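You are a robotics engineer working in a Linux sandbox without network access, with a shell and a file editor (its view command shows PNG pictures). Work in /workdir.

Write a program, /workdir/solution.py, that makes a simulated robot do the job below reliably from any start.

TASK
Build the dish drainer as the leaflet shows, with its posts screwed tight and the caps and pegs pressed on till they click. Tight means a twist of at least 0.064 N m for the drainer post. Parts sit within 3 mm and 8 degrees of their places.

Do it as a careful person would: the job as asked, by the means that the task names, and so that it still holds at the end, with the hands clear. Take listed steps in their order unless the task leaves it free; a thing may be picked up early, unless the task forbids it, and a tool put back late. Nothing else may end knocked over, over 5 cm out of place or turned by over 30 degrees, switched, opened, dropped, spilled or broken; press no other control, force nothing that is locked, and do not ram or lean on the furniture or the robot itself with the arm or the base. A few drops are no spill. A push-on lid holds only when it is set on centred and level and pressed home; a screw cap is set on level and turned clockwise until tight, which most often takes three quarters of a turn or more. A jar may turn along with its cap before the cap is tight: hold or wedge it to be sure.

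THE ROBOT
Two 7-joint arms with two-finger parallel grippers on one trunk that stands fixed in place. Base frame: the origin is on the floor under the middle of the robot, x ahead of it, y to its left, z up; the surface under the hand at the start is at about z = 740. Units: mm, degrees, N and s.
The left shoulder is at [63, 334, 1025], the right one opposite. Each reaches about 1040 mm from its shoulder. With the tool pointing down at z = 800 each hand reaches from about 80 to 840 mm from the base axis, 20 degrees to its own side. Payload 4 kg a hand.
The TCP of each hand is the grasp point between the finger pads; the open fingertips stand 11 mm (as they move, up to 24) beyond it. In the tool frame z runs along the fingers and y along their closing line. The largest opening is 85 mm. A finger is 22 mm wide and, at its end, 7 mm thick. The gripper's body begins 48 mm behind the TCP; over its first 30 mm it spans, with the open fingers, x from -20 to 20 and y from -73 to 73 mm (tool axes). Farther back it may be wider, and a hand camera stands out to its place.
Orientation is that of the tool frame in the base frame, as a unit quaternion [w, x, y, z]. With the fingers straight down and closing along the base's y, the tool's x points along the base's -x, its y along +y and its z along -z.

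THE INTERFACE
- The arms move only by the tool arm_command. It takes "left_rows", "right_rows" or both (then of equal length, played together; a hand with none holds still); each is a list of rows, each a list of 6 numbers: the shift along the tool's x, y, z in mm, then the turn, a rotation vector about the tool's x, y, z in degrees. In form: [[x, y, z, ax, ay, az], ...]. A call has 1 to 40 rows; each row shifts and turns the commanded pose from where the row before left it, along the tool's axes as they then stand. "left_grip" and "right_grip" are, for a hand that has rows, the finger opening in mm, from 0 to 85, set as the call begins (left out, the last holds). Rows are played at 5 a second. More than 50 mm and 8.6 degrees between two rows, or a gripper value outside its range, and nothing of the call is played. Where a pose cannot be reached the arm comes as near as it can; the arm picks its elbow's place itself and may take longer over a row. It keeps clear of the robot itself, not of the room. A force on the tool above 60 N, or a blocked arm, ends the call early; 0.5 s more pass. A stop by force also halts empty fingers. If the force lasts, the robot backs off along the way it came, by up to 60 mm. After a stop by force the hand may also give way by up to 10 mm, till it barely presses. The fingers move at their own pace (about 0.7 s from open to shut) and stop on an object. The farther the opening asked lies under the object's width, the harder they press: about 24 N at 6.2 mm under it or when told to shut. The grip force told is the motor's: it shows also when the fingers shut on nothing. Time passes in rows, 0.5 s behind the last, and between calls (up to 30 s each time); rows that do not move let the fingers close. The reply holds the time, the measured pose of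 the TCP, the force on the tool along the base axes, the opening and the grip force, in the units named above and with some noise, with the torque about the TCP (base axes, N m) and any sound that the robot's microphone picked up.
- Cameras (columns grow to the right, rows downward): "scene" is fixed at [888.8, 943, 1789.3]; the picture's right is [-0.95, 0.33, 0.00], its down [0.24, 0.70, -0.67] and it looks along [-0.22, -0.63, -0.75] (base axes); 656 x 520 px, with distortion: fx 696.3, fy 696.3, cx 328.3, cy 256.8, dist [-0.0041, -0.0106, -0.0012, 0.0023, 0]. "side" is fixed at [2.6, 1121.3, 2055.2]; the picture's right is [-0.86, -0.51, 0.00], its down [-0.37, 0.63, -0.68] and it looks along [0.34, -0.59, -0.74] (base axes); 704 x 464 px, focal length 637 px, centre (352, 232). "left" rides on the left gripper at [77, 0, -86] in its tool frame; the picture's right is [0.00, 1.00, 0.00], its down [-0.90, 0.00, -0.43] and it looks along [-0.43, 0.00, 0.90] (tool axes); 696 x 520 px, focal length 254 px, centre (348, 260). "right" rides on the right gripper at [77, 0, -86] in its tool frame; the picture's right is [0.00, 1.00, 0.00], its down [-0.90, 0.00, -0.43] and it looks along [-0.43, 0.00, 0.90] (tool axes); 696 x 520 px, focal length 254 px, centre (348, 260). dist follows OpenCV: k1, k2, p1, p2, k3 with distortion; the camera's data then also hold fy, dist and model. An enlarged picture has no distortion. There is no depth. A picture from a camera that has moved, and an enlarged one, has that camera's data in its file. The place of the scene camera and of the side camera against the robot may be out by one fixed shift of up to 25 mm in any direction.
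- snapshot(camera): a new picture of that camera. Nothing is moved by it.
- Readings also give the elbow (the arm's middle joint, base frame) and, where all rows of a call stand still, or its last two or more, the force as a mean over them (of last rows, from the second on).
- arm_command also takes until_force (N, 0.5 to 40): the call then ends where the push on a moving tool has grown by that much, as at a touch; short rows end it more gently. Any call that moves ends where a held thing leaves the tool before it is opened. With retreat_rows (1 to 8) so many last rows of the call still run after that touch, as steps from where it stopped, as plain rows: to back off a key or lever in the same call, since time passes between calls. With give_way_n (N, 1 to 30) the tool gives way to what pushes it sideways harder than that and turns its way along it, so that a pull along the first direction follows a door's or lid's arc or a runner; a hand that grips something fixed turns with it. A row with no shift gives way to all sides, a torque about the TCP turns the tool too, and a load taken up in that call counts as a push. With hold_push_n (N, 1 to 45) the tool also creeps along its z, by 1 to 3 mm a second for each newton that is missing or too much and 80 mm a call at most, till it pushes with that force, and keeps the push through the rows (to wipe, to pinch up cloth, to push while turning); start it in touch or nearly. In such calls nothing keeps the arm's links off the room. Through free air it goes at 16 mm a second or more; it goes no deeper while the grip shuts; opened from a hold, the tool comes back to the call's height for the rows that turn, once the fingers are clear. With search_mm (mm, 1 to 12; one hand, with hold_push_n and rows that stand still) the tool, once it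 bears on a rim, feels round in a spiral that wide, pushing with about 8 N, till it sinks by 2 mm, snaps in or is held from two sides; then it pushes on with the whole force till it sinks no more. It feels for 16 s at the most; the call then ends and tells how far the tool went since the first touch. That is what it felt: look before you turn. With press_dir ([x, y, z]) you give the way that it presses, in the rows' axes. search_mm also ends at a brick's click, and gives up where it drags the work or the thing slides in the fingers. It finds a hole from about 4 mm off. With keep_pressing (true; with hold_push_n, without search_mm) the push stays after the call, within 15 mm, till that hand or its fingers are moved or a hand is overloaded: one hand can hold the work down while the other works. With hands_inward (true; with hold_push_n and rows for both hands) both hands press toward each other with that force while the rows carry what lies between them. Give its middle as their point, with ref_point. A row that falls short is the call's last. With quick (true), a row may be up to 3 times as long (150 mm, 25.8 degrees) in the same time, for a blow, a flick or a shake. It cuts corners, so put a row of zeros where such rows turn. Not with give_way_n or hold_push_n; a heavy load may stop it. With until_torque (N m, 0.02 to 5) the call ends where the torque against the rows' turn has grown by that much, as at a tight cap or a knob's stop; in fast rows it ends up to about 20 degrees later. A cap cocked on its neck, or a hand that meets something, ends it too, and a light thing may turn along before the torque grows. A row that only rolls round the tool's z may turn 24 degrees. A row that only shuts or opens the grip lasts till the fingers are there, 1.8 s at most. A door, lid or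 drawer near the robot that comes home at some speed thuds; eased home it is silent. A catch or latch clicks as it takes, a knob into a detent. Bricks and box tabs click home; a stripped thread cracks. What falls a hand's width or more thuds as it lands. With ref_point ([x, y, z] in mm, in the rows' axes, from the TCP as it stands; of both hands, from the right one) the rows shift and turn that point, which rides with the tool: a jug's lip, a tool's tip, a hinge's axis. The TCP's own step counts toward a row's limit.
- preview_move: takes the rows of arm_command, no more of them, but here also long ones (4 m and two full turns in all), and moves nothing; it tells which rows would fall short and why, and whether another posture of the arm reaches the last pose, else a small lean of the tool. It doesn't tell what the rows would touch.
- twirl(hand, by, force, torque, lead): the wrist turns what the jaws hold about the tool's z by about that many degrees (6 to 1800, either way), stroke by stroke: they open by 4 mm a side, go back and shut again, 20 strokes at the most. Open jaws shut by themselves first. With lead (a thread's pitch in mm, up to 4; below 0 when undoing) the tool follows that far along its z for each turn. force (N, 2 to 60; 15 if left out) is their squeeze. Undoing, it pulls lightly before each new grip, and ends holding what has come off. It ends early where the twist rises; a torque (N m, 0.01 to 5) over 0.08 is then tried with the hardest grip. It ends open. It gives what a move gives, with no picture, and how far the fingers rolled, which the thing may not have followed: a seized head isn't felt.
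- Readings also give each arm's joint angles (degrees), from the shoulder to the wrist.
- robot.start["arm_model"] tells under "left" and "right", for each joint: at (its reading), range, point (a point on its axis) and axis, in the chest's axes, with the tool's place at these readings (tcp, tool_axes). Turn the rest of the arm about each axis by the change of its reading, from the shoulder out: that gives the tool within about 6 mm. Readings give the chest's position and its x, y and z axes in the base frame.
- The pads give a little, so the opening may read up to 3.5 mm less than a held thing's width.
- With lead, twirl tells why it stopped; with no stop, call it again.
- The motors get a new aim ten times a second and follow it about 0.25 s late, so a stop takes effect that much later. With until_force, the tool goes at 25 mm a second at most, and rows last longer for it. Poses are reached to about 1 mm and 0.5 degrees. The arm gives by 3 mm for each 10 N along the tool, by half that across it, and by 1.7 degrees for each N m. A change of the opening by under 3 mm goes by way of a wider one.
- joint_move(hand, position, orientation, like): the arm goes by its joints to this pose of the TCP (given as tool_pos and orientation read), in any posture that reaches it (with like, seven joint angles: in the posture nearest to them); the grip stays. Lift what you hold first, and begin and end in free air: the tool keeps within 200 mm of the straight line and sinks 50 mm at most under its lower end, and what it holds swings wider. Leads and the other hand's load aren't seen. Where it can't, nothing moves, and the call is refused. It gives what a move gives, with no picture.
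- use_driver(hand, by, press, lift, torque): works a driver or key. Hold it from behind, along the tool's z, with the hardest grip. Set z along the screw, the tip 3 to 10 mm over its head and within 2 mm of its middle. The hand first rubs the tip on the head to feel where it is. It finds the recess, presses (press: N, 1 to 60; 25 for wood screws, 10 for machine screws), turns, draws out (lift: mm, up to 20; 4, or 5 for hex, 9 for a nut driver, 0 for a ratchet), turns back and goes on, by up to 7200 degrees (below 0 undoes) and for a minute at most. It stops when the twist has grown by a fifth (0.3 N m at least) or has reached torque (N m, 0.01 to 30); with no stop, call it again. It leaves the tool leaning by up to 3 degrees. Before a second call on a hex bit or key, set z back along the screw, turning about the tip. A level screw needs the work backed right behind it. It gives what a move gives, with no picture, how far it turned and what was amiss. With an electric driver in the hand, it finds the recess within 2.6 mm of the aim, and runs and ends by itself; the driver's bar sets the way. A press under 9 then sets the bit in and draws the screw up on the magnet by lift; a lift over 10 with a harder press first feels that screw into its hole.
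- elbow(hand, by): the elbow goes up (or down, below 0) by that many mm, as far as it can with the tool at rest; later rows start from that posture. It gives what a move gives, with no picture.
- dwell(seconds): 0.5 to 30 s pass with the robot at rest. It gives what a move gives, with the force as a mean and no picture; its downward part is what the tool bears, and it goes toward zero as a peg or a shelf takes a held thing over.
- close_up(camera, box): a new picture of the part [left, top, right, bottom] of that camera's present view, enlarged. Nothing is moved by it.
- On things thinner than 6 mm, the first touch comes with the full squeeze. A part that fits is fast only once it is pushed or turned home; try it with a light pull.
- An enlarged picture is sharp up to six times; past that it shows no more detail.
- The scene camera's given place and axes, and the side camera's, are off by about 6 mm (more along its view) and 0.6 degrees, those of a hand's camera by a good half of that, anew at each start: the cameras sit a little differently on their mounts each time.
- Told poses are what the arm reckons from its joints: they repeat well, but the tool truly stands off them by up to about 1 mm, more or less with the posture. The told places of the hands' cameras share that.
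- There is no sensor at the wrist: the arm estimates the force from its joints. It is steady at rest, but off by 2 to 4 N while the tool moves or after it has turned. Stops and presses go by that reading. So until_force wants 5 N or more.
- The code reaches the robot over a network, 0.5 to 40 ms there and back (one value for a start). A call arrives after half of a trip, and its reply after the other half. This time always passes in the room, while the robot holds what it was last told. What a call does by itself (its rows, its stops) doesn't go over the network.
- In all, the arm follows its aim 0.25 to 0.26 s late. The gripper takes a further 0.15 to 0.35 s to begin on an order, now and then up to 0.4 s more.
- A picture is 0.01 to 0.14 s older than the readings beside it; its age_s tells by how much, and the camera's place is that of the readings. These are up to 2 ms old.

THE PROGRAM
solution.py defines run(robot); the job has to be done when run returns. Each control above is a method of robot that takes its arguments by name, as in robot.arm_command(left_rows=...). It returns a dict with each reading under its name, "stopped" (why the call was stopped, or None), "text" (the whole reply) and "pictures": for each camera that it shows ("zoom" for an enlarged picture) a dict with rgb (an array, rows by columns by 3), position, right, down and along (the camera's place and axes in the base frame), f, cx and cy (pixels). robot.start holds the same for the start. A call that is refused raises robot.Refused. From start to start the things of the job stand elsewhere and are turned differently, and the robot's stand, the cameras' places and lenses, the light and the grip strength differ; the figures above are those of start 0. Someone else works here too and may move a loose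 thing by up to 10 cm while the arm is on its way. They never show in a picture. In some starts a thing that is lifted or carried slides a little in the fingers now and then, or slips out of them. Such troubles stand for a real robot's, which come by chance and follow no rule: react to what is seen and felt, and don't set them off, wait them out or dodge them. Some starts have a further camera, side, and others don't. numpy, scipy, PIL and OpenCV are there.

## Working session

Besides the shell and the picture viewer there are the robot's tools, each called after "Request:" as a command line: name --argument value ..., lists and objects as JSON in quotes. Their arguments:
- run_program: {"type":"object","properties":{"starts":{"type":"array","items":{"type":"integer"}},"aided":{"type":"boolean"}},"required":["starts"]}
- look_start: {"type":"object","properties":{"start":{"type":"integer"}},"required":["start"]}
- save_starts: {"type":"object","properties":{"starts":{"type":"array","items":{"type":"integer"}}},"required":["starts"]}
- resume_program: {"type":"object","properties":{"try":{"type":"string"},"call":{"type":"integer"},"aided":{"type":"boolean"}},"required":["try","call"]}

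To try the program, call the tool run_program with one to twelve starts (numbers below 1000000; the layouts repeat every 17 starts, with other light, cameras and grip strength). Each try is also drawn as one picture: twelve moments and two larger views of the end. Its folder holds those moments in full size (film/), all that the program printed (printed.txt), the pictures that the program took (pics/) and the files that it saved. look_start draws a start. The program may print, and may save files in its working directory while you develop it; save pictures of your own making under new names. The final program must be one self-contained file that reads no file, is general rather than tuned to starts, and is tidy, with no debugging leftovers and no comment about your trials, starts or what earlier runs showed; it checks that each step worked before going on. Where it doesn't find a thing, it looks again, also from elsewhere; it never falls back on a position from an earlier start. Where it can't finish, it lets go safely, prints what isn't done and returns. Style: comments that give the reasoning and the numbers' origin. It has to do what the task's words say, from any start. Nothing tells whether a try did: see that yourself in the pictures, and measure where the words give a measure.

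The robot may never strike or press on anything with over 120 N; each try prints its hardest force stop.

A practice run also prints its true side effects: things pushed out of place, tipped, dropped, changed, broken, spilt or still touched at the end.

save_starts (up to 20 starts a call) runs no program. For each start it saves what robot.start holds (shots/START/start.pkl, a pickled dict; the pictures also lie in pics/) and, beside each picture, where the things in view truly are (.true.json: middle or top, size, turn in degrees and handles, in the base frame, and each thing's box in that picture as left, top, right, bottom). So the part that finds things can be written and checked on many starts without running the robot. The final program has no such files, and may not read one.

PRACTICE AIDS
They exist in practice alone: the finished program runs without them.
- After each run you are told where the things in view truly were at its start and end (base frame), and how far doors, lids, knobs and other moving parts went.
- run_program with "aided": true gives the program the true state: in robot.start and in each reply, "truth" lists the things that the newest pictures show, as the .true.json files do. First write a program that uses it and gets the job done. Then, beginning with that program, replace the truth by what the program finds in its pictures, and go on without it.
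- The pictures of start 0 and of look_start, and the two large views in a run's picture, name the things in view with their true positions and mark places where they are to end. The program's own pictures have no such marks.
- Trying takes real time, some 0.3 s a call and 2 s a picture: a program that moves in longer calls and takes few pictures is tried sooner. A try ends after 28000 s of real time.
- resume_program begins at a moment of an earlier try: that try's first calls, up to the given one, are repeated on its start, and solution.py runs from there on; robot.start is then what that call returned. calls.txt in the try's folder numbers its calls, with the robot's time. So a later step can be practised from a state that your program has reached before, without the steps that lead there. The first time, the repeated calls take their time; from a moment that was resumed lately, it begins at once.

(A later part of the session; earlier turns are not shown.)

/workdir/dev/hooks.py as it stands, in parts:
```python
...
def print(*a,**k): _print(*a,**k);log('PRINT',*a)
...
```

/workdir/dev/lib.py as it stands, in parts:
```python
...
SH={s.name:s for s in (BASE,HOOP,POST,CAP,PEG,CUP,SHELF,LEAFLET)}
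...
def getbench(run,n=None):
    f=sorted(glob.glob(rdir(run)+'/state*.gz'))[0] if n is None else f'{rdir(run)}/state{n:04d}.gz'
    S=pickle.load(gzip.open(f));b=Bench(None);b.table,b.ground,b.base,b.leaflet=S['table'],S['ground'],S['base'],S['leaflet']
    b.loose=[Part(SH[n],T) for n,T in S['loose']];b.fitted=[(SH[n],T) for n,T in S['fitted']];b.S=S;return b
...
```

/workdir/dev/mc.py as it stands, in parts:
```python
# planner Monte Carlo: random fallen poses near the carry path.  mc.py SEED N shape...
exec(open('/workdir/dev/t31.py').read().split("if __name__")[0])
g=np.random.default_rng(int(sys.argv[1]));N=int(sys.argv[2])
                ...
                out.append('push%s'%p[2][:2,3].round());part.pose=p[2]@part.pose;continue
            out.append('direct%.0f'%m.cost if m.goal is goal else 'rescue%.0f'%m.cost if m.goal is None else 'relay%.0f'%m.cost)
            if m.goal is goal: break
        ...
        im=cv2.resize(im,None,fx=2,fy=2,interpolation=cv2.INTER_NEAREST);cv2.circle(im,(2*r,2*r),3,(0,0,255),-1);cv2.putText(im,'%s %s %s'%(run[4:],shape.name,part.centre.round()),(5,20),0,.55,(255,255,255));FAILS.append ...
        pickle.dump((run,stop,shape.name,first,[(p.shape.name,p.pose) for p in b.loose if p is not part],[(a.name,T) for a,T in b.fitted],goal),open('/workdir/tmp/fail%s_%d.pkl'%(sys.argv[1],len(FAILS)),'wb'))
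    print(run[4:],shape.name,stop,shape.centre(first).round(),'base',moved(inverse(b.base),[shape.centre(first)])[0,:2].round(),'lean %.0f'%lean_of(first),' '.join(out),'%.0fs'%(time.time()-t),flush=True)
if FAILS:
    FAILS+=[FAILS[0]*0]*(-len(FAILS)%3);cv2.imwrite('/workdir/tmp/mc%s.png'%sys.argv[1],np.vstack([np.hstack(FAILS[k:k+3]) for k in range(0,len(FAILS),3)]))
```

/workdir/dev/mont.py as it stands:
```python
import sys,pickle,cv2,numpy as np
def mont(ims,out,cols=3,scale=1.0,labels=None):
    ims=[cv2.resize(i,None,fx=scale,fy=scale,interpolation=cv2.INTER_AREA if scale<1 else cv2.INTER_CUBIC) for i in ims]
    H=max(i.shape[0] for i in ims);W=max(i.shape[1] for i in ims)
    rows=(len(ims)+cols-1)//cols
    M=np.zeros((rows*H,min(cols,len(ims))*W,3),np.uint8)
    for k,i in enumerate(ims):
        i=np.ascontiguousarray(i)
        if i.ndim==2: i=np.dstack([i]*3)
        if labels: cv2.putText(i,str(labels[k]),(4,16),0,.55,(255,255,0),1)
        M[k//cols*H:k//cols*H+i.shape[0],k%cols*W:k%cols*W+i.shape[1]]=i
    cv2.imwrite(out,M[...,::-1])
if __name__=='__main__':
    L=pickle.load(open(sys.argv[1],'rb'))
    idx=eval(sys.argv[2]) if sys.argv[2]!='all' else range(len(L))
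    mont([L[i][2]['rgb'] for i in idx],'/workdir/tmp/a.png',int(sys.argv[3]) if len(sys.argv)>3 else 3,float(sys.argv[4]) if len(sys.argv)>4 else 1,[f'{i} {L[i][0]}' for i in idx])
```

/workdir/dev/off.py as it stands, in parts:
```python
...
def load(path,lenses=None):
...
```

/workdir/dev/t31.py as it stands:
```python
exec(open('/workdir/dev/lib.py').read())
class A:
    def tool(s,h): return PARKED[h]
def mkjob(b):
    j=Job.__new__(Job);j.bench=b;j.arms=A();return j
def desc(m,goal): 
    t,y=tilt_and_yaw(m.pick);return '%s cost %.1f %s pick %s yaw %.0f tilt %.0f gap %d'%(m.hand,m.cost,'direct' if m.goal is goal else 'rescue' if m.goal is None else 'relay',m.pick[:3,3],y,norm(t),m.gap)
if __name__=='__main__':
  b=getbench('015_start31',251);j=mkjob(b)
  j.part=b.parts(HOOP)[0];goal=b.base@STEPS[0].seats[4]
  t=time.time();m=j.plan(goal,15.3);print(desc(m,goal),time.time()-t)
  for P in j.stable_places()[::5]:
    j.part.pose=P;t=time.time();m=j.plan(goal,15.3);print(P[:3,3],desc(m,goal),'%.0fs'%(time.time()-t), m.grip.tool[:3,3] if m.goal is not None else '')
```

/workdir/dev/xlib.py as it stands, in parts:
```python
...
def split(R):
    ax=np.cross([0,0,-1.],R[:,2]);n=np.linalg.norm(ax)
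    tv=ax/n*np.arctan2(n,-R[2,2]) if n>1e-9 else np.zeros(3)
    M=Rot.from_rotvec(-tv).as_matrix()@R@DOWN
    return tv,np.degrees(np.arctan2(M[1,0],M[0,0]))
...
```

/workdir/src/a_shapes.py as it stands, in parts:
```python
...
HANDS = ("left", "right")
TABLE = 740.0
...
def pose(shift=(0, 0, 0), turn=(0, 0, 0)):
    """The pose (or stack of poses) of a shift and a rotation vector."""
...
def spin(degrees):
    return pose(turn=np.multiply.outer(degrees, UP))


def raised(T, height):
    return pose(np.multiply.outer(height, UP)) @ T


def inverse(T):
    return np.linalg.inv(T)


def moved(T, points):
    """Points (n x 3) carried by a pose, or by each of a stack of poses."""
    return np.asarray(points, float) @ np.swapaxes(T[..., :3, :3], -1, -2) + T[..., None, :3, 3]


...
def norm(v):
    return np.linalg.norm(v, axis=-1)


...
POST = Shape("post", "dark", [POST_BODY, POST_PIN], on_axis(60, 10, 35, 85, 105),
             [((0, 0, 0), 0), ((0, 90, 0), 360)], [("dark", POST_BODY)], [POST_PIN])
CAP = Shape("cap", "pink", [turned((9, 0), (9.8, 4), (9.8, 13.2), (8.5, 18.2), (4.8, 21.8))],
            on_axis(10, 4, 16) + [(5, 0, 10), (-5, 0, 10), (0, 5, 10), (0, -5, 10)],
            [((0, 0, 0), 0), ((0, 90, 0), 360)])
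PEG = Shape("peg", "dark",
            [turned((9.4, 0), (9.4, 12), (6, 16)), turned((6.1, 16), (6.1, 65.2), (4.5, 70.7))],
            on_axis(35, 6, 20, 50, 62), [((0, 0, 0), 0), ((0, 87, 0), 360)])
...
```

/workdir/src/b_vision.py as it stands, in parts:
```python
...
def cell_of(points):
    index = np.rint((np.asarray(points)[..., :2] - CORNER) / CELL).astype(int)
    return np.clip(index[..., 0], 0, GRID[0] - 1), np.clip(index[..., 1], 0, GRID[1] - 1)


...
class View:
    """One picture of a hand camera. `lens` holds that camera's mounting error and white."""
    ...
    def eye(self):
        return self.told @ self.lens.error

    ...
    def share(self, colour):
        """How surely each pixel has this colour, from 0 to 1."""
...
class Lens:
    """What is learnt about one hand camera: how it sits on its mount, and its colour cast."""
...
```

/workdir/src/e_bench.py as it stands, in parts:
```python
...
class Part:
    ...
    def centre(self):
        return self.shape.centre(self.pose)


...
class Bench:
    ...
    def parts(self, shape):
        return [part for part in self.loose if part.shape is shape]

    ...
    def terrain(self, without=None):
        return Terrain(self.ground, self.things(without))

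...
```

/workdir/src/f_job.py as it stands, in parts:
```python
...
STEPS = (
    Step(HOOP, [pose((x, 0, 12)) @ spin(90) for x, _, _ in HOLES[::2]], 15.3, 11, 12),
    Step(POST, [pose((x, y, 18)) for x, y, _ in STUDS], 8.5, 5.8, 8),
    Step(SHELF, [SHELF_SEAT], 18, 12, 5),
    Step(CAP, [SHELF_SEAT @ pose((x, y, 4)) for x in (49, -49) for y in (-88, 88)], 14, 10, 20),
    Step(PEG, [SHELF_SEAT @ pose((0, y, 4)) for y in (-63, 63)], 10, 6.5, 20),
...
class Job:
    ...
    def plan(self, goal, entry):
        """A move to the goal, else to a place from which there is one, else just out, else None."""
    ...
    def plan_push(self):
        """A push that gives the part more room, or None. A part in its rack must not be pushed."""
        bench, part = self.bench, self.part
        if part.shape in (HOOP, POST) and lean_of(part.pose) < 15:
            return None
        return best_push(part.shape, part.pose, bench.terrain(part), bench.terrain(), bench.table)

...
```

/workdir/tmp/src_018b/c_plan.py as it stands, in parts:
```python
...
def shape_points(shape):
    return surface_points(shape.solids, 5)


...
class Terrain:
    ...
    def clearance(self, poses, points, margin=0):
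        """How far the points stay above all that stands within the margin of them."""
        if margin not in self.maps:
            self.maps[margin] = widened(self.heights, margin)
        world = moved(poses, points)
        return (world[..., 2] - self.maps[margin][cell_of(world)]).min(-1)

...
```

Request:
save_starts --starts '[1020,1021,1022,1023,1024,1025,1026,1027,1028,1029,1030,1031,1032,1033,1034,1035,1036,1037,1038,1039]'

```text
shots/1020: start.pkl, pics/000_scene.true.json, pics/000_right.true.json, pics/000_left.true.json, pics/000_side.true.json
shots/1021: start.pkl, pics/000_scene.true.json, pics/000_right.true.json, pics/000_left.true.json, pics/000_side.true.json
shots/1022: start.pkl, pics/000_scene.true.json, pics/000_right.true.json, pics/000_left.true.json, pics/000_side.true.json
shots/1023: start.pkl, pics/000_scene.true.json, pics/000_right.true.json, pics/000_left.true.json, pics/000_side.true.json
shots/1024: start.pkl, pics/000_scene.true.json, pics/000_right.true.json, pics/000_left.true.json, pics/000_side.true.json
shots/1025: start.pkl, pics/000_scene.true.json, pics/000_right.true.json, pics/000_left.true.json, pics/000_side.true.json
shots/1026: start.pkl, pics/000_scene.true.json, pics/000_right.true.json, pics/000_left.true.json, pics/000_side.true.json
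shots/1027: start.pkl, pics/000_scene.true.json, pics/000_right.true.json, pics/000_left.true.json, pics/000_side.true.json
shots/1028: start.pkl, pics/000_scene.true.json, pics/000_right.true.json, pics/000_left.true.json, pics/000_side.true.json
shots/1029: start.pkl, pics/000_scene.true.json, pics/000_right.true.json, pics/000_left.true.json, pics/000_side.true.json
shots/1030: start.pkl, pics/000_scene.true.json, pics/000_right.true.json, pics/000_left.true.json, pics/000_side.true.json
shots/1031: start.pkl, pics/000_scene.true.json, pics/000_right.true.json, pics/000_left.true.json, pics/000_side.true.json
shots/1032: start.pkl, pics/000_scene.true.json, pics/000_right.true.json, pics/000_left.true.json, pics/000_side.true.json
shots/1033: start.pkl, pics/000_scene.true.json, pics/000_right.true.json, pics/000_left.true.json, pics/000_side.true.json
shots/1034: start.pkl, pics/000_scene.true.json, pics/000_right.true.json, pics/000_left.true.json, pics/000_side.true.json
shots/1035: start.pkl, pics/000_scene.true.json, pics/000_right.true.json, pics/000_left.true.json, pics/000_side.true.json
shots/1036: start.pkl, pics/000_scene.true.json, pics/000_right.true.json, pics/000_left.true.json, pics/000_side.true.json
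shots/1037: start.pkl, pics/000_scene.true.json, pics/000_right.true.json, pics/000_left.true.json, pics/000_side.true.json
shots/1038: start.pkl, pics/000_scene.true.json, pics/000_right.true.json, pics/000_left.true.json, pics/000_side.true.json
shots/1039: start.pkl, pics/000_scene.true.json, pics/000_right.true.json, pics/000_left.true.json, pics/000_side.true.json
```

Request:
save_starts --starts '[1040,1041,1042,1043,1044,1045,1046,1047,1048,1049,1050,1051,1052,1053,1054,1055,1056,1057,1058,1059]'

```text
shots/1040: start.pkl, pics/000_scene.true.json, pics/000_right.true.json, pics/000_left.true.json, pics/000_side.true.json
shots/1041: start.pkl, pics/000_scene.true.json, pics/000_right.true.json, pics/000_left.true.json, pics/000_side.true.json
shots/1042: start.pkl, pics/000_scene.true.json, pics/000_right.true.json, pics/000_left.true.json, pics/000_side.true.json
shots/1043: start.pkl, pics/000_scene.true.json, pics/000_right.true.json, pics/000_left.true.json, pics/000_side.true.json
shots/1044: start.pkl, pics/000_scene.true.json, pics/000_right.true.json, pics/000_left.true.json, pics/000_side.true.json
shots/1045: start.pkl, pics/000_scene.true.json, pics/000_right.true.json, pics/000_left.true.json, pics/000_side.true.json
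shots/1046: start.pkl, pics/000_scene.true.json, pics/000_right.true.json, pics/000_left.true.json, pics/000_side.true.json
shots/1047: start.pkl, pics/000_scene.true.json, pics/000_right.true.json, pics/000_left.true.json, pics/000_side.true.json
shots/1048: start.pkl, pics/000_scene.true.json, pics/000_right.true.json, pics/000_left.true.json, pics/000_side.true.json
shots/1049: start.pkl, pics/000_scene.true.json, pics/000_right.true.json, pics/000_left.true.json, pics/000_side.true.json
shots/1050: start.pkl, pics/000_scene.true.json, pics/000_right.true.json, pics/000_left.true.json, pics/000_side.true.json
shots/1051: start.pkl, pics/000_scene.true.json, pics/000_right.true.json, pics/000_left.true.json, pics/000_side.true.json
shots/1052: start.pkl, pics/000_scene.true.json, pics/000_right.true.json, pics/000_left.true.json, pics/000_side.true.json
shots/1053: start.pkl, pics/000_scene.true.json, pics/000_right.true.json, pics/000_left.true.json, pics/000_side.true.json
shots/1054: start.pkl, pics/000_scene.true.json, pics/000_right.true.json, pics/000_left.true.json, pics/000_side.true.json
shots/1055: start.pkl, pics/000_scene.true.json, pics/000_right.true.json, pics/000_left.true.json, pics/000_side.true.json
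shots/1056: start.pkl, pics/000_scene.true.json, pics/000_right.true.json, pics/000_left.true.json, pics/000_side.true.json
shots/1057: start.pkl, pics/000_scene.true.json, pics/000_right.true.json, pics/000_left.true.json, pics/000_side.true.json
shots/1058: start.pkl, pics/000_scene.true.json, pics/000_right.true.json, pics/000_left.true.json, pics/000_side.true.json
shots/1059: start.pkl, pics/000_scene.true.json, pics/000_right.true.json, pics/000_left.true.json, pics/000_side.true.json
```

```bash
cd /workdir && cat > dev/t65.py <<'EOF'
exec(open('/workdir/dev/lib.py').read())
rows=[]
for s in list(range(1000,1060)):
    S=pickle.load(open(f'/workdir/shots/{s}/start.pkl','rb'))
    for h in HANDS:
        rgb=S['pictures'][h]['rgb'];raw=rgb.astype(np.float32);b=cv2.GaussianBlur(raw,(0,0),.8);l=b.mean(2);r=b[...,0]-b[...,1];w=b[...,0]-b[...,2]
        t=(r/(l+7)<-.12)&(l>25)&(b[...,1]>b[...,2]);t[380:]=0
        if t.sum()<3000: print(s,h,'few',t.sum());continue
        fg=b[470:510,300:400].reshape(-1,3).mean(0)
        bd=(w/(l+7)>.3)&(r<.45*l)&(l>40);bd[380:]=0
        pk=(r/(l+7)>.6)
        noise=np.median(np.abs((raw-cv2.GaussianBlur(raw,(0,0),1.5))[...,1][t]))*1.48
        rows.append((s,h=='right',np.median(l[t]),np.median(r[t]),np.median((r/(l+7))[t]),np.percentile(r[t],90),fg.mean(),fg[0]-fg[1],fg[0]-fg[2],np.median((w/(l+7))[bd]) if bd.sum()>2000 else np.nan,np.median((r/(l+7))[pk]) if pk.sum()>60 else np.nan,noise))
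R=np.array(rows);N='table_light table_red ratio red_p90 hand_light hand_red hand_warm board pink noise'.split()
for k,n in enumerate(N):
    c=R[:,k+2];o=[i for i in np.argsort(c) if np.isfinite(c[i])]
    print('%12s'%n,np.nanpercentile(c,[0,5,50,95,100]),'low',R[o[:3],0].astype(int),'high',R[o[-3:],0].astype(int))
EOF
python3 dev/t65.py
```

```text
 table_light [ 57.67  69.36  99.45 126.46 132.26] low [1003 1054 1037] high [1055 1056 1002]
   table_red [-29.32 -26.71 -21.33 -15.63 -11.34] low [1031 1016 1047] high [1042 1015 1017]
       ratio [-0.33 -0.28 -0.19 -0.15 -0.14] low [1054 1016 1003] high [1020 1036 1005]
     red_p90 [-24.61 -22.22 -17.85 -13.13  -9.4 ] low [1047 1016 1031] high [1005 1015 1017]
  hand_light [ 1.9   2.58  8.15 22.4  62.7 ] low [1034 1010 1003] high [1016 1020 1048]
    hand_red [-2.72 -0.62  3.23  7.51  8.84] low [1031 1016 1032] high [1020 1048 1045]
   hand_warm [-5.78 -2.2   6.58 15.48 25.43] low [1032 1031 1052] high [1048 1048 1045]
       board [0.35 0.41 0.52 0.62 0.69] low [1027 1027 1032] high [1059 1017 1015]
        pink [0.67 0.96 1.21 1.66 1.75] low [1042 1059 1017] high [1029 1043 1015]
       noise [0.73 0.79 1.3  2.34 2.42] low [1000 1029 1034] high [1050 1037 1000]
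```

```bash
cd /workdir && cat > dev/t66.py <<'EOF'
exec(open('/workdir/dev/lib.py').read())
ims=[];lab=[]
for a in sys.argv[1:]:
    s,h=a[:-1],{'l':'left','r':'right'}[a[-1]]
    S=pickle.load(open(f'/workdir/shots/{s}/start.pkl','rb'));v=View(S['pictures'][h],Lens(),np.eye(4),85)
    m=np.zeros(v.rgb.shape,np.float32)
    for c,col in (('table',(0,160,0)),('board',(200,150,0)),('pink',(255,0,255)),('dark',(255,255,255))):
        k=v.share(c)[...,None];m=m*(1-k)+k*col
    ims+=[v.rgb,np.uint8(m)];lab+=[a,'']
mont(ims,'/workdir/tmp/a.png',6,.37,lab)
EOF
python3 dev/t66.py 1017l 1017r 1015l 1015r 1031l 1032l 1016r 1003l 1054l 1042l 1048l 1005r
```

```text
(no output)
```

View /workdir/tmp/a.png

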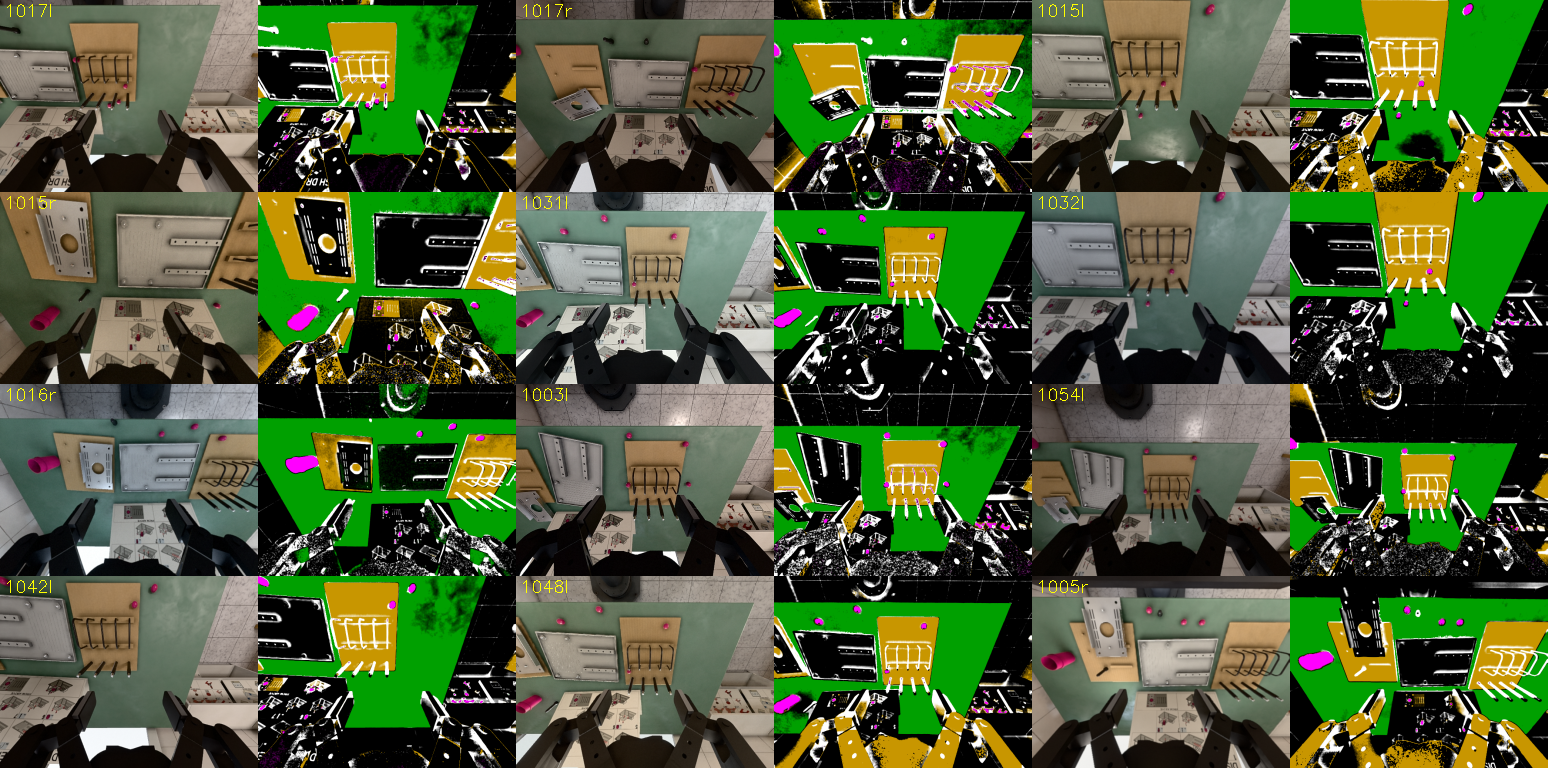

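```bash
cd /workdir && cat > dev/mc2.py <<'EOF'
# planner Monte Carlo: parts that have rolled against the tray's wall or the leaflet.  mc2.py SEED N shape...
exec(open('/workdir/dev/t31.py').read().split("if __name__")[0])
g=np.random.default_rng(int(sys.argv[1]));N=int(sys.argv[2])
RUNS=[r.split('/')[-2] for r in sorted(glob.glob('/workdir/runs/01[78]*/'))]
def settle(shape,terrain,T0):
    pts=shape_points(shape);mid=pose(shape.centre(T0));t=np.zeros(2)
    for step in (3,3,3,1,1):
        c=t+step*np.array([(0,0),(1,0),(-1,0),(0,1),(0,-1),(1,1),(-1,-1),(1,-1),(-1,1)])
        Ts=mid@pose(turn=np.c_[c,np.zeros(9)])@inverse(mid)@T0
        z=-terrain.clearance(Ts,pts);k=z.argmin();t=c[k]
    return raised(Ts[k],z[k])
FAILS=[];done=0
while done<N:
    run=RUNS[g.integers(len(RUNS))];b=getbench(run);j=mkjob(b)
    shape=SH[g.choice(sys.argv[3:])];stop=None
    for step in STEPS:
        seats=b.S['seats'][step.shape.name]
        stop=g.integers(len(seats)) if step.shape is shape else 99
        for k,seat in enumerate(seats):
            goal=b.base@seat;ps=b.parts(step.shape)
            if not ps: continue
            part=min(ps,key=lambda e:norm(e.centre-goal[:3,3]))
            if k==stop: break
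            b.loose.remove(part);b.fitted.append((step.shape,seat))
        if step.shape is shape: break
    if part.shape is not shape: continue
    ter=b.terrain(part);r={POST:7,PEG:9.4,CAP:9.8}[shape];mode=g.choice(['out','leaf','in'],p=[.45,.3,.25])
    if mode=='leaf': F=b.leaflet@pose((-r*.58-2.5,g.uniform(-200,200),0))@spin(90)
    else:
        k=g.choice(4,p=[.3,.2,.3,.2]);h,l=((110,160),(160,110))[k%2]
        F=b.base@spin(90*k)@pose((g.uniform(-l,l)*(1 if mode=='out' else .6),h+r+2.5 if mode=='out' else h-5-r-2.5,0))
    rest=shape.rests[1][0];T0=F@spin(g.choice([0,180])+(g.uniform(0,360) if shape is CAP else 0))@pose(shape.centre(rest)*(-1,-1,0))@rest
    T=settle(shape,ter,T0)
    if shape.centre(T)[2]>TABLE+r+(17 if mode=='in' else 12) or not b.table[cell_of(shape.centre(T))] or norm(shape.centre(T)-goal[:3,3])>300: continue
    done+=1;part.pose=T;j.part=part;first=part.pose.copy();out=[];t=time.time()
    try:
        for _ in range(5):
            m=j.plan(goal,step.entry)
            if m is None:
                p=j.plan_push()
                if p is None: out.append('FAIL');break
                out.append('%s%s'%('drag' if len(p)>3 and p[3] else 'push',p[2][:2,3].round()));part.pose=p[2]@part.pose;continue
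            out.append('direct%.0f'%m.cost if m.goal is goal else 'rescue%.0f'%m.cost if m.goal is None else 'relay%.0f'%m.cost);break
        else: out.append('LOOP')
    except Setback: out.append('FAIL')
    if out[-1] in('FAIL','NOPLACE','LOOP'):
        part.pose=first;H=b.terrain().heights;i,jj=cell_of(part.centre);r=80
        im=cv2.applyColorMap(np.uint8(np.clip(np.sqrt(np.maximum(H-TABLE,0))*20,0,255)),cv2.COLORMAP_VIRIDIS);im=cv2.copyMakeBorder(im,r,r,r,r,cv2.BORDER_CONSTANT)[i:i+2*r,jj:jj+2*r][::-1,::-1]
        im=cv2.resize(im,None,fx=1.5,fy=1.5,interpolation=cv2.INTER_NEAREST);cv2.circle(im,(120,120),2,(0,0,255),-1);cv2.putText(im,'%d %s %s %s'%(len(FAILS)+1,run[9:],shape.name,mode),(5,20),0,.55,(255,255,255));FAILS.append(im)
        pickle.dump((run,stop,shape.name,first,[(p.shape.name,p.pose) for p in b.loose if p is not part],[(a.name,T) for a,T in b.fitted],goal),open('/workdir/tmp/fail%s_%d.pkl'%(sys.argv[1],len(FAILS)),'wb'))
        FF=FAILS+[FAILS[0]*0]*(-len(FAILS)%6);cv2.imwrite('/workdir/tmp/mc%s.png'%sys.argv[1],np.vstack([np.hstack(FF[k:k+6]) for k in range(0,len(FF),6)]))
    print(run[4:],shape.name,mode,stop,shape.centre(first).round(),'base',moved(inverse(b.base),[shape.centre(first)])[0,:2].round(),' '.join(out),'%.0fs'%(time.time()-t),flush=True)
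EOF
(timeout 400 python3 dev/mc2.py 201 70 post > tmp/mc201.txt 2>&1 &
timeout 400 python3 dev/mc2.py 202 80 cap peg > tmp/mc202.txt 2>&1 ; wait); for f in tmp/mc201.txt tmp/mc202.txt; do wc -l $f; for m in out leaf in; do echo $m $(grep -c " $m " $f) fail $(grep " $m " $f | grep -c "FAIL\|LOOP"); done; grep "FAIL\|NOPLACE\|LOOP\|Error" $f; done
```

```text
70 tmp/mc201.txt
out 44 fail 15
leaf 19 fail 7
in 7 fail 6
start38 post in 2 [536. -15. 759.] base [146.  -1.] FAIL 1s
start41 post out 1 [303. 221. 747.] base [  94. -119.] push[48. 15.] push[24. -5.] push[25.  1.] push[-25.  -1.] push[25.  1.] LOOP 6s
start15 post out 0 [420. -53. 747.] base [  90. -119.] push[ -6. -24.] FAIL 3s
start8 post out 0 [502. 233. 747.] base [ -46. -119.] push[24.  6.] push[25. -0.] push[25. -0.] push[-24.  -6.] push[25. -0.] LOOP 5s
start38 post leaf 1 [595. -18. 748.] base [201. -21.] push[ -7. -24.] push[ -0. -25.] push[ -0. -25.] push[-6. 24.] push[  6. -24.] LOOP 7s
start1 post in 1 [612. -50. 759.] base [-82.  96.] FAIL 1s
start6 post out 2 [ 418. -150.  748.] base [170. -17.] FAIL 1s
start48 post leaf 0 [ 642. -122.  747.] base [ -1. 143.] push[-6. 24.] push[-6. 24.] push[ 0. 25.] push[ 0. 25.] push[ 0. 25.] LOOP 5s
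start44 post leaf 3 [751.  23. 748.] base [-137.  147.] push[ -7. -24.] push[ -7. -24.] push[ -1. -25.] push[ -1. -25.] push[ -1. -25.] LOOP 5s
start37 post out 2 [ 544. -173.  747.] base [117. 120.] push[ 6. 24.] push[  0. -50.] push[  0. -25.] push[ 6. 24.] push[  0. -25.] LOOP 6s
start48 post in 3 [596. -58. 759.] base [-65.  96.] push[ 1. 25.] FAIL 3s
start2 post in 1 [546. 146. 759.] base [-76.  96.] FAIL 1s
start5 post out 0 [541. -22. 747.] base [ 108. -120.] FAIL 2s
start8 post out 2 [520.  -6. 747.] base [-67. 120.] push[-25.   0.] push[-25.   0.] push[-25.   0.] push[-25.   0.] FAIL 7s
start34 post leaf 3 [801. -36. 747.] base [201.   2.] FAIL 1s
start1 post out 3 [ 411. -300.  747.] base [ 170. -105.] push[25. -0.] push[24. -7.] push[24. -7.] FAIL 4s
start44 post leaf 3 [749. -60. 748.] base [-55. 139.] FAIL 1s
start1 post out 2 [397. -54. 747.] base [ -76. -120.] push[-13. -48.] push[  6. -24.] push[ -7. -24.] push[  6. -24.] push[ -7. -24.] LOOP 6s
start1 post out 2 [ 396. -172.  747.] base [  41. -120.] push[-13. -48.] push[ 7. 24.] push[ -7. -24.] push[ 7. 24.] push[ -7. -24.] LOOP 6s
start1 post out 1 [ 579. -301.  747.] base [170.  64.] push[-25.   0.] push[-25.   0.] FAIL 3s
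start45 post out 3 [496. 153. 747.] base [-170.  -36.] push[-25.   1.] FAIL 2s
start48 post in 2 [596. -63. 759.] base [-59.  95.] push[ -1. -25.] push[  6. -24.] FAIL 4s
start13 post out 0 [381. -20. 747.] base [  -6. -120.] push[-12. -49.] push[ 6. 24.] push[ -6. -24.] push[ 6. 24.] push[ -6. -24.] LOOP 6s
start48 post out 3 [ 378. -168.  747.] base [  52. -120.] push[ -1. -25.] FAIL 3s
start48 post leaf 1 [642. -99. 747.] base [-25. 143.] push[ 0. 25.] push[ -0. -25.] push[ 0. 25.] push[ -0. -25.] push[ 0. 25.] LOOP 6s
start1 post in 2 [ 506. -277.  759.] base [146.  -9.] FAIL 1s
start44 post leaf 1 [751.   5. 747.] base [-118.  146.] push[ -1. -25.] push[ -1. -25.] FAIL 3s
start13 post out 3 [381. -48. 747.] base [  21. -120.] push[ -6. -24.] push[-7. 24.] push[-1. 50.] push[-0. 25.] push[  0. -25.] LOOP 5s
80 tmp/mc202.txt
out 50 fail 21
leaf 21 fail 13
in 9 fail 4
start1 peg out 0 [ 556. -303.  748.] base [172.  41.] FAIL 1s
start9 peg out 0 [ 313. -104.  748.] base [  70. -122.] push[-0. 50.] push[-0. 25.] push[ -6. -24.] push[-0. 25.] push[-0. 25.] LOOP 6s
start13 peg out 0 [622. -20. 748.] base [ -2. 122.] push[  0. -25.] push[  0. -25.] push[ -6. -24.] FAIL 5s
start45 peg out 1 [ 641. -136.  748.] base [113. 122.] push[-5. 24.] FAIL 3s
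start9 peg in 1 [527.  43. 760.] base [-76.  93.] push[ -6. -24.] push[  0. -25.] push[ 13. -22.] FAIL 5s
start5 cap out 2 [295. -97. 750.] base [ 21. 122.] push[  2. -25.] push[  2. -25.] FAIL 10s
start2 peg out 1 [410. 239. 748.] base [-172.  -39.] push[25.  1.] push[-25.  -1.] push[25.  1.] push[-25.  -1.] push[25.  1.] LOOP 4s
start2 cap leaf 0 [601. -93. 753.] base [164. 145.] push[ 4. 25.] FAIL 7s
start38 cap leaf 0 [595.  49. 757.] base [221.  42.] FAIL 3s
start34 peg leaf 0 [799.  21. 748.] base [188.  57.] FAIL 1s
start9 peg out 0 [313. -96. 748.] base [  62. -122.] push[-0. 50.] push[-0. 25.] push[ -6. -24.] push[-0. 25.] push[-0. 25.] LOOP 7s
start12 peg out 1 [617. -22. 748.] base [ 58. 122.] FAIL 1s
start5 peg out 0 [ 396. -295.  748.] base [-172.   12.] push[25. -1.] FAIL 2s
start9 peg out 1 [ 557. -137.  748.] base [105. 122.] FAIL 1s
start9 peg leaf 0 [ 572. -220.  750.] base [188. 136.] push[ 6. 24.] FAIL 2s
start34 cap leaf 1 [799. -88. 750.] base [209. -50.] FAIL 2s
start1 peg out 0 [ 638. -181.  748.] base [ 49. 122.] push[ -0. -25.] FAIL 2s
start5 peg leaf 1 [609. -11. 749.] base [ 122. -187.] FAIL 1s
start48 peg out 1 [ 621. -105.  748.] base [-19. 122.] FAIL 1s
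start37 peg leaf 0 [ 565. -148.  749.] base [ 93. 141.] FAIL 1s
start44 cap out 2 [ 739. -150.  750.] base [ 35. 122.] FAIL 3s
start34 peg out 0 [ 754. -125.  748.] base [172. -95.] push[ 5. 25.] push[-2. 25.] FAIL 3s
start9 peg out 0 [ 557. -115.  748.] base [ 83. 122.] FAIL 1s
start2 peg leaf 0 [601. 223. 750.] base [-152.  152.] push[ 0. 50.] push[ -7. -24.] push[ 0. 25.] push[ -0. -25.] push[ 0. 25.] LOOP 4s
start15 peg in 0 [628. 132. 760.] base [-89.  93.] push[  1. -25.] push[  1. -25.] push[ -6. -24.] FAIL 4s
start2 peg leaf 0 [601. -70. 750.] base [141. 145.] FAIL 1s
start15 peg out 1 [659.  59. 748.] base [-16. 122.] FAIL 1s
start9 peg out 0 [ 540. -205.  753.] base [172. 105.] FAIL 1s
start45 peg in 1 [435.  52. 759.] base [-65. -93.] push[  5. -24.] push[ -1. -25.] FAIL 3s
start38 peg leaf 0 [594.   1. 749.] base [206.  -4.] FAIL 1s
start34 peg leaf 1 [799. 114. 748.] base [171. 148.] FAIL 1s
start48 cap out 2 [ 618. -221.  761.] base [ 98. 122.] FAIL 2s
start41 peg in 1 [465. 201. 760.] base [-67. -93.] push[-24.  -7.] push[-25.  -1.] FAIL 2s
start8 cap out 3 [302. 239. 750.] base [ 154. -122.] FAIL 2s
start15 peg out 1 [ 513. -132.  750.] base [172. -27.] FAIL 1s
start37 peg out 1 [545. -34. 748.] base [-22. 122.] FAIL 1s
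start37 cap leaf 3 [ 569. -226.  754.] base [171. 145.] FAIL 3s
start6 cap leaf 2 [608. -66. 759.] base [ 81. 171.] FAIL 2s
```

```bash
cd /workdir; wc -l src/*.py; cat build.sh; cat src/a_shapes.py
```

```text
   242 src/a_shapes.py
   508 src/b_vision.py
   472 src/c_plan.py
   167 src/d_arms.py
   429 src/e_bench.py
   478 src/f_job.py
  2296 total
#!/bin/bash
# ./build.sh            final program
# ./build.sh '{"stop":3}'   dev build with that config (stop, resume, drop{name:[k]}, height, aside, goon, omit)
cd /workdir; cat src/[a-f]_*.py > solution.py
if [ -n "$1" ]; then printf '\n\nCFG = %s\n' "$1" >> solution.py; cat dev/hooks.py >> solution.py; fi
python3 -m py_compile solution.py && rm -rf __pycache__
"""Builds the dish drainer in the leaflet's order: hoops, posts, shelf, caps, pegs, cup.

Every part has a small model of convex pieces. The models are fitted to the edges in the
hand cameras' pictures and drawn into a height map, against which grasps and paths are
checked. Each part is looked at again before the grasp, in the hand, and on its place.
Units are mm, degrees, N and s; a pose is a 4 x 4 matrix in the robot's base frame.
"""
import contextlib
import functools
import itertools
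from collections import namedtuple

import cv2
import numpy as np
from scipy.ndimage import grey_closing, maximum_filter1d
from scipy.optimize import least_squares
from scipy.spatial import ConvexHull
from scipy.spatial.distance import cdist
from scipy.spatial.transform import Rotation, Slerp

UP = np.array([0.0, 0.0, 1.0])
HANDS = ("left", "right")
TABLE = 740.0
BOARD, TRAY_FLOOR, WALL = TABLE + 8, TABLE + 12, 3000
# What a fallen part may lie on: table, board, tray, hoop rack, rail, and the fitted shelf.
LEVELS = TABLE + np.array([0, 8, 12, 22, 27, 132])


# ---------------------------------------------------------------------------- poses

def pose(shift=(0, 0, 0), turn=(0, 0, 0)):
    """The pose (or stack of poses) of a shift and a rotation vector."""
    shift, turn = np.broadcast_arrays(np.asarray(shift, float), np.asarray(turn, float))
    result = np.zeros(shift.shape[:-1] + (4, 4))
    matrices = Rotation.from_rotvec(np.radians(turn).reshape(-1, 3)).as_matrix()
    result[..., :3, :3] = matrices.reshape(shift.shape + (3,))
    result[..., :3, 3] = shift
    result[..., 3, 3] = 1
    return result


def spin(degrees):
    return pose(turn=np.multiply.outer(degrees, UP))


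def raised(T, height):
    return pose(np.multiply.outer(height, UP)) @ T


def inverse(T):
    return np.linalg.inv(T)


def moved(T, points):
    """Points (n x 3) carried by a pose, or by each of a stack of poses."""
    return np.asarray(points, float) @ np.swapaxes(T[..., :3, :3], -1, -2) + T[..., None, :3, 3]


def combined(*stacks):
    """Every product of one pose from each stack."""
    return functools.reduce(lambda A, B: (A[:, None] @ B).reshape(-1, 4, 4), stacks)


def turn_of(T):
    return Rotation.from_matrix(T[..., :3, :3]).as_rotvec(degrees=True)


def lean_of(T):
    """The angle between a pose's z axis and the vertical."""
    return np.degrees(np.arccos(np.clip(T[..., 2, 2], -1, 1)))


def yaw_of(T):
    return np.degrees(np.arctan2(T[..., 1, 0], T[..., 0, 0]))


def levelled(T):
    return pose(T[:3, 3]) @ spin(yaw_of(T))


def norm(v):
    return np.linalg.norm(v, axis=-1)


def wrapped(degrees):
    return (degrees + 180) % 360 - 180


def apart(A, B):
    """The distance and the angle between two poses."""
    return norm(A[..., :3, 3] - B[..., :3, 3]), norm(turn_of(inverse(A) @ B))


def angle_between(a, b):
    return np.degrees(np.arccos(np.clip((a * b).sum(-1) / (norm(a) * norm(b) + 1e-9), -1, 1)))


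# ---------------------------------------------------------------------------- models

def block(x, y, z):
    return np.array(list(itertools.product(x, y, z)), float)


def turned(*profile):
    """A convex body of revolution about z, from (radius, height) pairs."""
    a = np.linspace(0, 2 * np.pi, 32, endpoint=False)
    return np.concatenate([np.c_[r * np.cos(a), r * np.sin(a), 0 * a + z] for r, z in profile])


def wire(path, radius):
    """The pieces of a round wire along a path in the xz plane."""
    pieces = []
    for (x0, z0), (x1, z1) in zip(path, path[1:]):
        along = pose((x0, 0, z0), (0, np.degrees(np.arctan2(x1 - x0, z1 - z0)), 0))
        pieces.append(moved(along, turned((radius, 0), (radius, np.hypot(x1 - x0, z1 - z0)))))
    return pieces


class Shape:
    """A kind of thing. Its origin is the middle of its underside, with z up as assembled.

    solids:  convex pieces that take up room
    marks:   (colour, convex piece) pairs whose outlines show in a picture
    screens: pieces that may hide the marks
    cores:   points that have the thing's colour from every side; gaps: points that lack it
    rests:   (rotation vector, yaw period) of each way in which it can stand or lie on a table
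    """

    def __init__(self, name, colour, solids, cores=(), rests=(), marks=None, screens=(), gaps=()):
        self.name, self.colour, self.solids, self.screens = name, colour, solids, screens
        self.marks = [(colour, piece) for piece in solids] if marks is None else marks
        self.cores, self.gaps = np.reshape(cores, (-1, 3)), np.reshape(gaps, (-1, 3))
        self.vertices = np.concatenate(solids)
        self.middle = (self.vertices.min(0) + self.vertices.max(0)) / 2
        self.radius = norm(self.vertices - self.middle).max()
        self.faces = [np.unique(ConvexHull(piece).equations.round(5), axis=0) for piece in solids]
        self.rests = [(self.set_down(pose(turn=turn), 0), period) for turn, period in rests]

    def set_down(self, T, support):
        return raised(T, support - moved(T, self.vertices)[:, 2].min())

    def centre(self, T):
        return moved(T, [self.middle])[..., 0, :]

    def pieces(self, T):
        return [moved(T, piece) for piece in self.solids]


def on_axis(*heights):
    return [(0, 0, z) for z in heights]


# All sizes below were measured in close-ups of the parts, from several sides.
HOLES = [(-138 + 31 * k, y, 27.3) for k in range(5) for y in (-45, 45)]
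STUDS = [(x, y, 26.5) for x in (138, 40) for y in (-88, 88)]
# The tray's edges are rounded; this is the piece that has the same outline.
TRAY = np.r_[block((-159.6, 159.6), (-109.6, 109.6), (3.3,)),
             block((-160.3, 160.3), (-110.3, 110.3), (18.5,))]
HOLE_MARKS = [("dark", turned((3, 0)) + hole) for hole in HOLES]
TRAY_WALLS = ([block((-160, 160), (105 * s, 110 * s), (0, 20)) for s in (-1, 1)]
              + [block((155 * s, 160 * s), (-110, 110), (0, 20)) for s in (-1, 1)])
BASE = Shape(
    "base", "dark",
    [block((-160, 160), (-110, 110), (0, 12))] + TRAY_WALLS
    + [block((-151, 0), (37 * s, 53 * s), (0, 27.3)) for s in (-1, 1)]
    + [turned((9.5, 0), (9.5, 17), (3, 26.5)) + (x, y, 0) for x, y, _ in STUDS],
    HOLES, [((0, 0, 0), 360)], HOLE_MARKS + [("plain", TRAY)],
    gaps=[(x + 12, y, z) for x, y, z in HOLES] + [(x, 0.75 * y, z) for x, y, z in HOLES[::3]])
HOLES_ALONE = Shape("holes", "dark", [TRAY], marks=HOLE_MARKS)

HOOP_HALF = [(45, 0), (45, 15), (45, 64), (42.7, 71.2), (38, 76), (30.5, 78.5)]
HOOP_WIRE = wire(HOOP_HALF + [(-x, z) for x, z in HOOP_HALF[::-1]], 2.85)
# The lowest 15 mm of the legs are mostly hidden in a rail, so they are no marks.
HOOP = Shape(
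    "hoop", "dark", HOOP_WIRE,
    [(x, 0, 78.5) for x in (0, -15, 15, -30, 30)]
    + [(x, 0, z) for x in (-45, 45) for z in (25, 43, 61)],
    [((0, 0, 0), 180), ((90, 0, 0), 360)], [("dark", piece) for piece in HOOP_WIRE[1:-1]])
# Above a rail and well under the bar, the legs stand where their holes are, however it leans.
HOOP_ANKLES = [turned((2.85, 16), (2.85, 34)) + (x, 0, 0) for x in (-45, 45)]

POST_PIN = turned((4, 110), (4, 126), (2.5, 128))
POST_BODY = turned((7, 0), (7, 110))
POST = Shape("post", "dark", [POST_BODY, POST_PIN], on_axis(60, 10, 35, 85, 105),
             [((0, 0, 0), 0), ((0, 90, 0), 360)], [("dark", POST_BODY)], [POST_PIN])

CAP = Shape("cap", "pink", [turned((9, 0), (9.8, 4), (9.8, 13.2), (8.5, 18.2), (4.8, 21.8))],
            on_axis(10, 4, 16) + [(5, 0, 10), (-5, 0, 10), (0, 5, 10), (0, -5, 10)],
            [((0, 0, 0), 0), ((0, 90, 0), 360)])

PEG = Shape("peg", "dark",
            [turned((9.4, 0), (9.4, 12), (6, 16)), turned((6.1, 16), (6.1, 65.2), (4.5, 70.7))],
            on_axis(35, 6, 20, 50, 62), [((0, 0, 0), 0), ((0, 87, 0), 360)])

CUP = Shape("cup", "pink", [turned((23, 0), (27, 61)), turned((30, 61), (30, 65)),
                            turned((27.2, 65), (27.2, 86))],
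            on_axis(43, 8, 78) + [(x, y, 43) for x in (-14, 14) for y in (-14, 14)],
            [((0, 0, 0), 0), ((0, 85, 0), 360), ((180, 0, 0), 0)])

SLOTS = [block((x - 1.83, x + 1.83), (y - 14.85, y + 14.85), (4,))
         for x in (-39.5, 39.5, -48.5, 48.5) for y in (-17.55, 17.55, -52.55, 52.55)]
LIPS = [block((61 * s, 64 * s), (-67, 67), (4, 22)) for s in (-1, 1)]
PLATE = block((-64, 64), (-103, 103), (0, 4))
SHELF = Shape("shelf", "dark",
              [PLATE] + LIPS + [turned((4, 4), (4, 14)) + (0, y, 0) for y in (-63, 63)],
              [slot.mean(0) + (0, y, 0) for slot in SLOTS for y in (-9, 9)],
              [((0, 0, 0), 180)], [("dark", slot) for slot in SLOTS], LIPS,
              [(x, y, 4) for x in (-33, 33) for y in (-50, -35, 35, 50)]
              + [(x, y, 4) for x in (-42, 42) for y in (-75, 75)])

# An A3 sheet that leans back on its stand and faces the robot, to within 30 degrees.
LEAN = pose(turn=(0, 30, 0))
LEAFLET = Shape(
    "leaflet", "plain", [moved(LEAN, block((0, 2), (-210, 210), (0, 297)))],
    moved(LEAN, [(0, y, z) for z in (12, 70, 140) for y in (0, -100, 100, -198, 198)]),
    [((0, 0, -30), 60)],
    gaps=np.r_[moved(LEAN, [(0, y, z) for z in (12, 70, 140) for y in (-222, 222)]),
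               [(-10, y, 0) for y in range(-200, 201, 50)]])


def finger_reach(opening):
    """How far the fingertips stand beyond the TCP: they swing on links 57 mm long."""
    return 24 - 0.95 * (57 - np.sqrt(57 ** 2 - (opening / 2 - 5) ** 2))


def gripper_pieces(opening):
    """The fingers, and the rest of the hand, as convex pieces in the tool frame."""
    tip, pad = finger_reach(opening), opening / 2
    fingers, body = [], []
    for s in (-1, 1):
        fingers += [block((-11, 11), (s * pad, s * (pad + 7)), (tip - 6.5, tip)),
                    block((-11, 11), (s * pad, s * (pad + 13.5)), (tip - 38, tip - 6.5))]
        knuckle = block((-14, 14), (s * (pad + 4), s * (pad + 31)), (tip - 46,))
        body += [np.r_[block((-11, 11), (s * pad, s * (pad + 15)), (tip - 28,)), knuckle],
                 np.r_[knuckle, block((-20, 20), (s * 10, s * 73), (-80, -68))]]
    body += [block((-20, 20), (-42, 42), (-102, -52)),
             block((-56, -34), (-25, 25), (-124, -86)),
             turned((44, -100), (48, -330))]
    return fingers, body


CAMERA_PIECES = [block((40, 100), (-16, 16), (-120, -83)), block((36, 80), (-48, 48), (-175, -138))]
```

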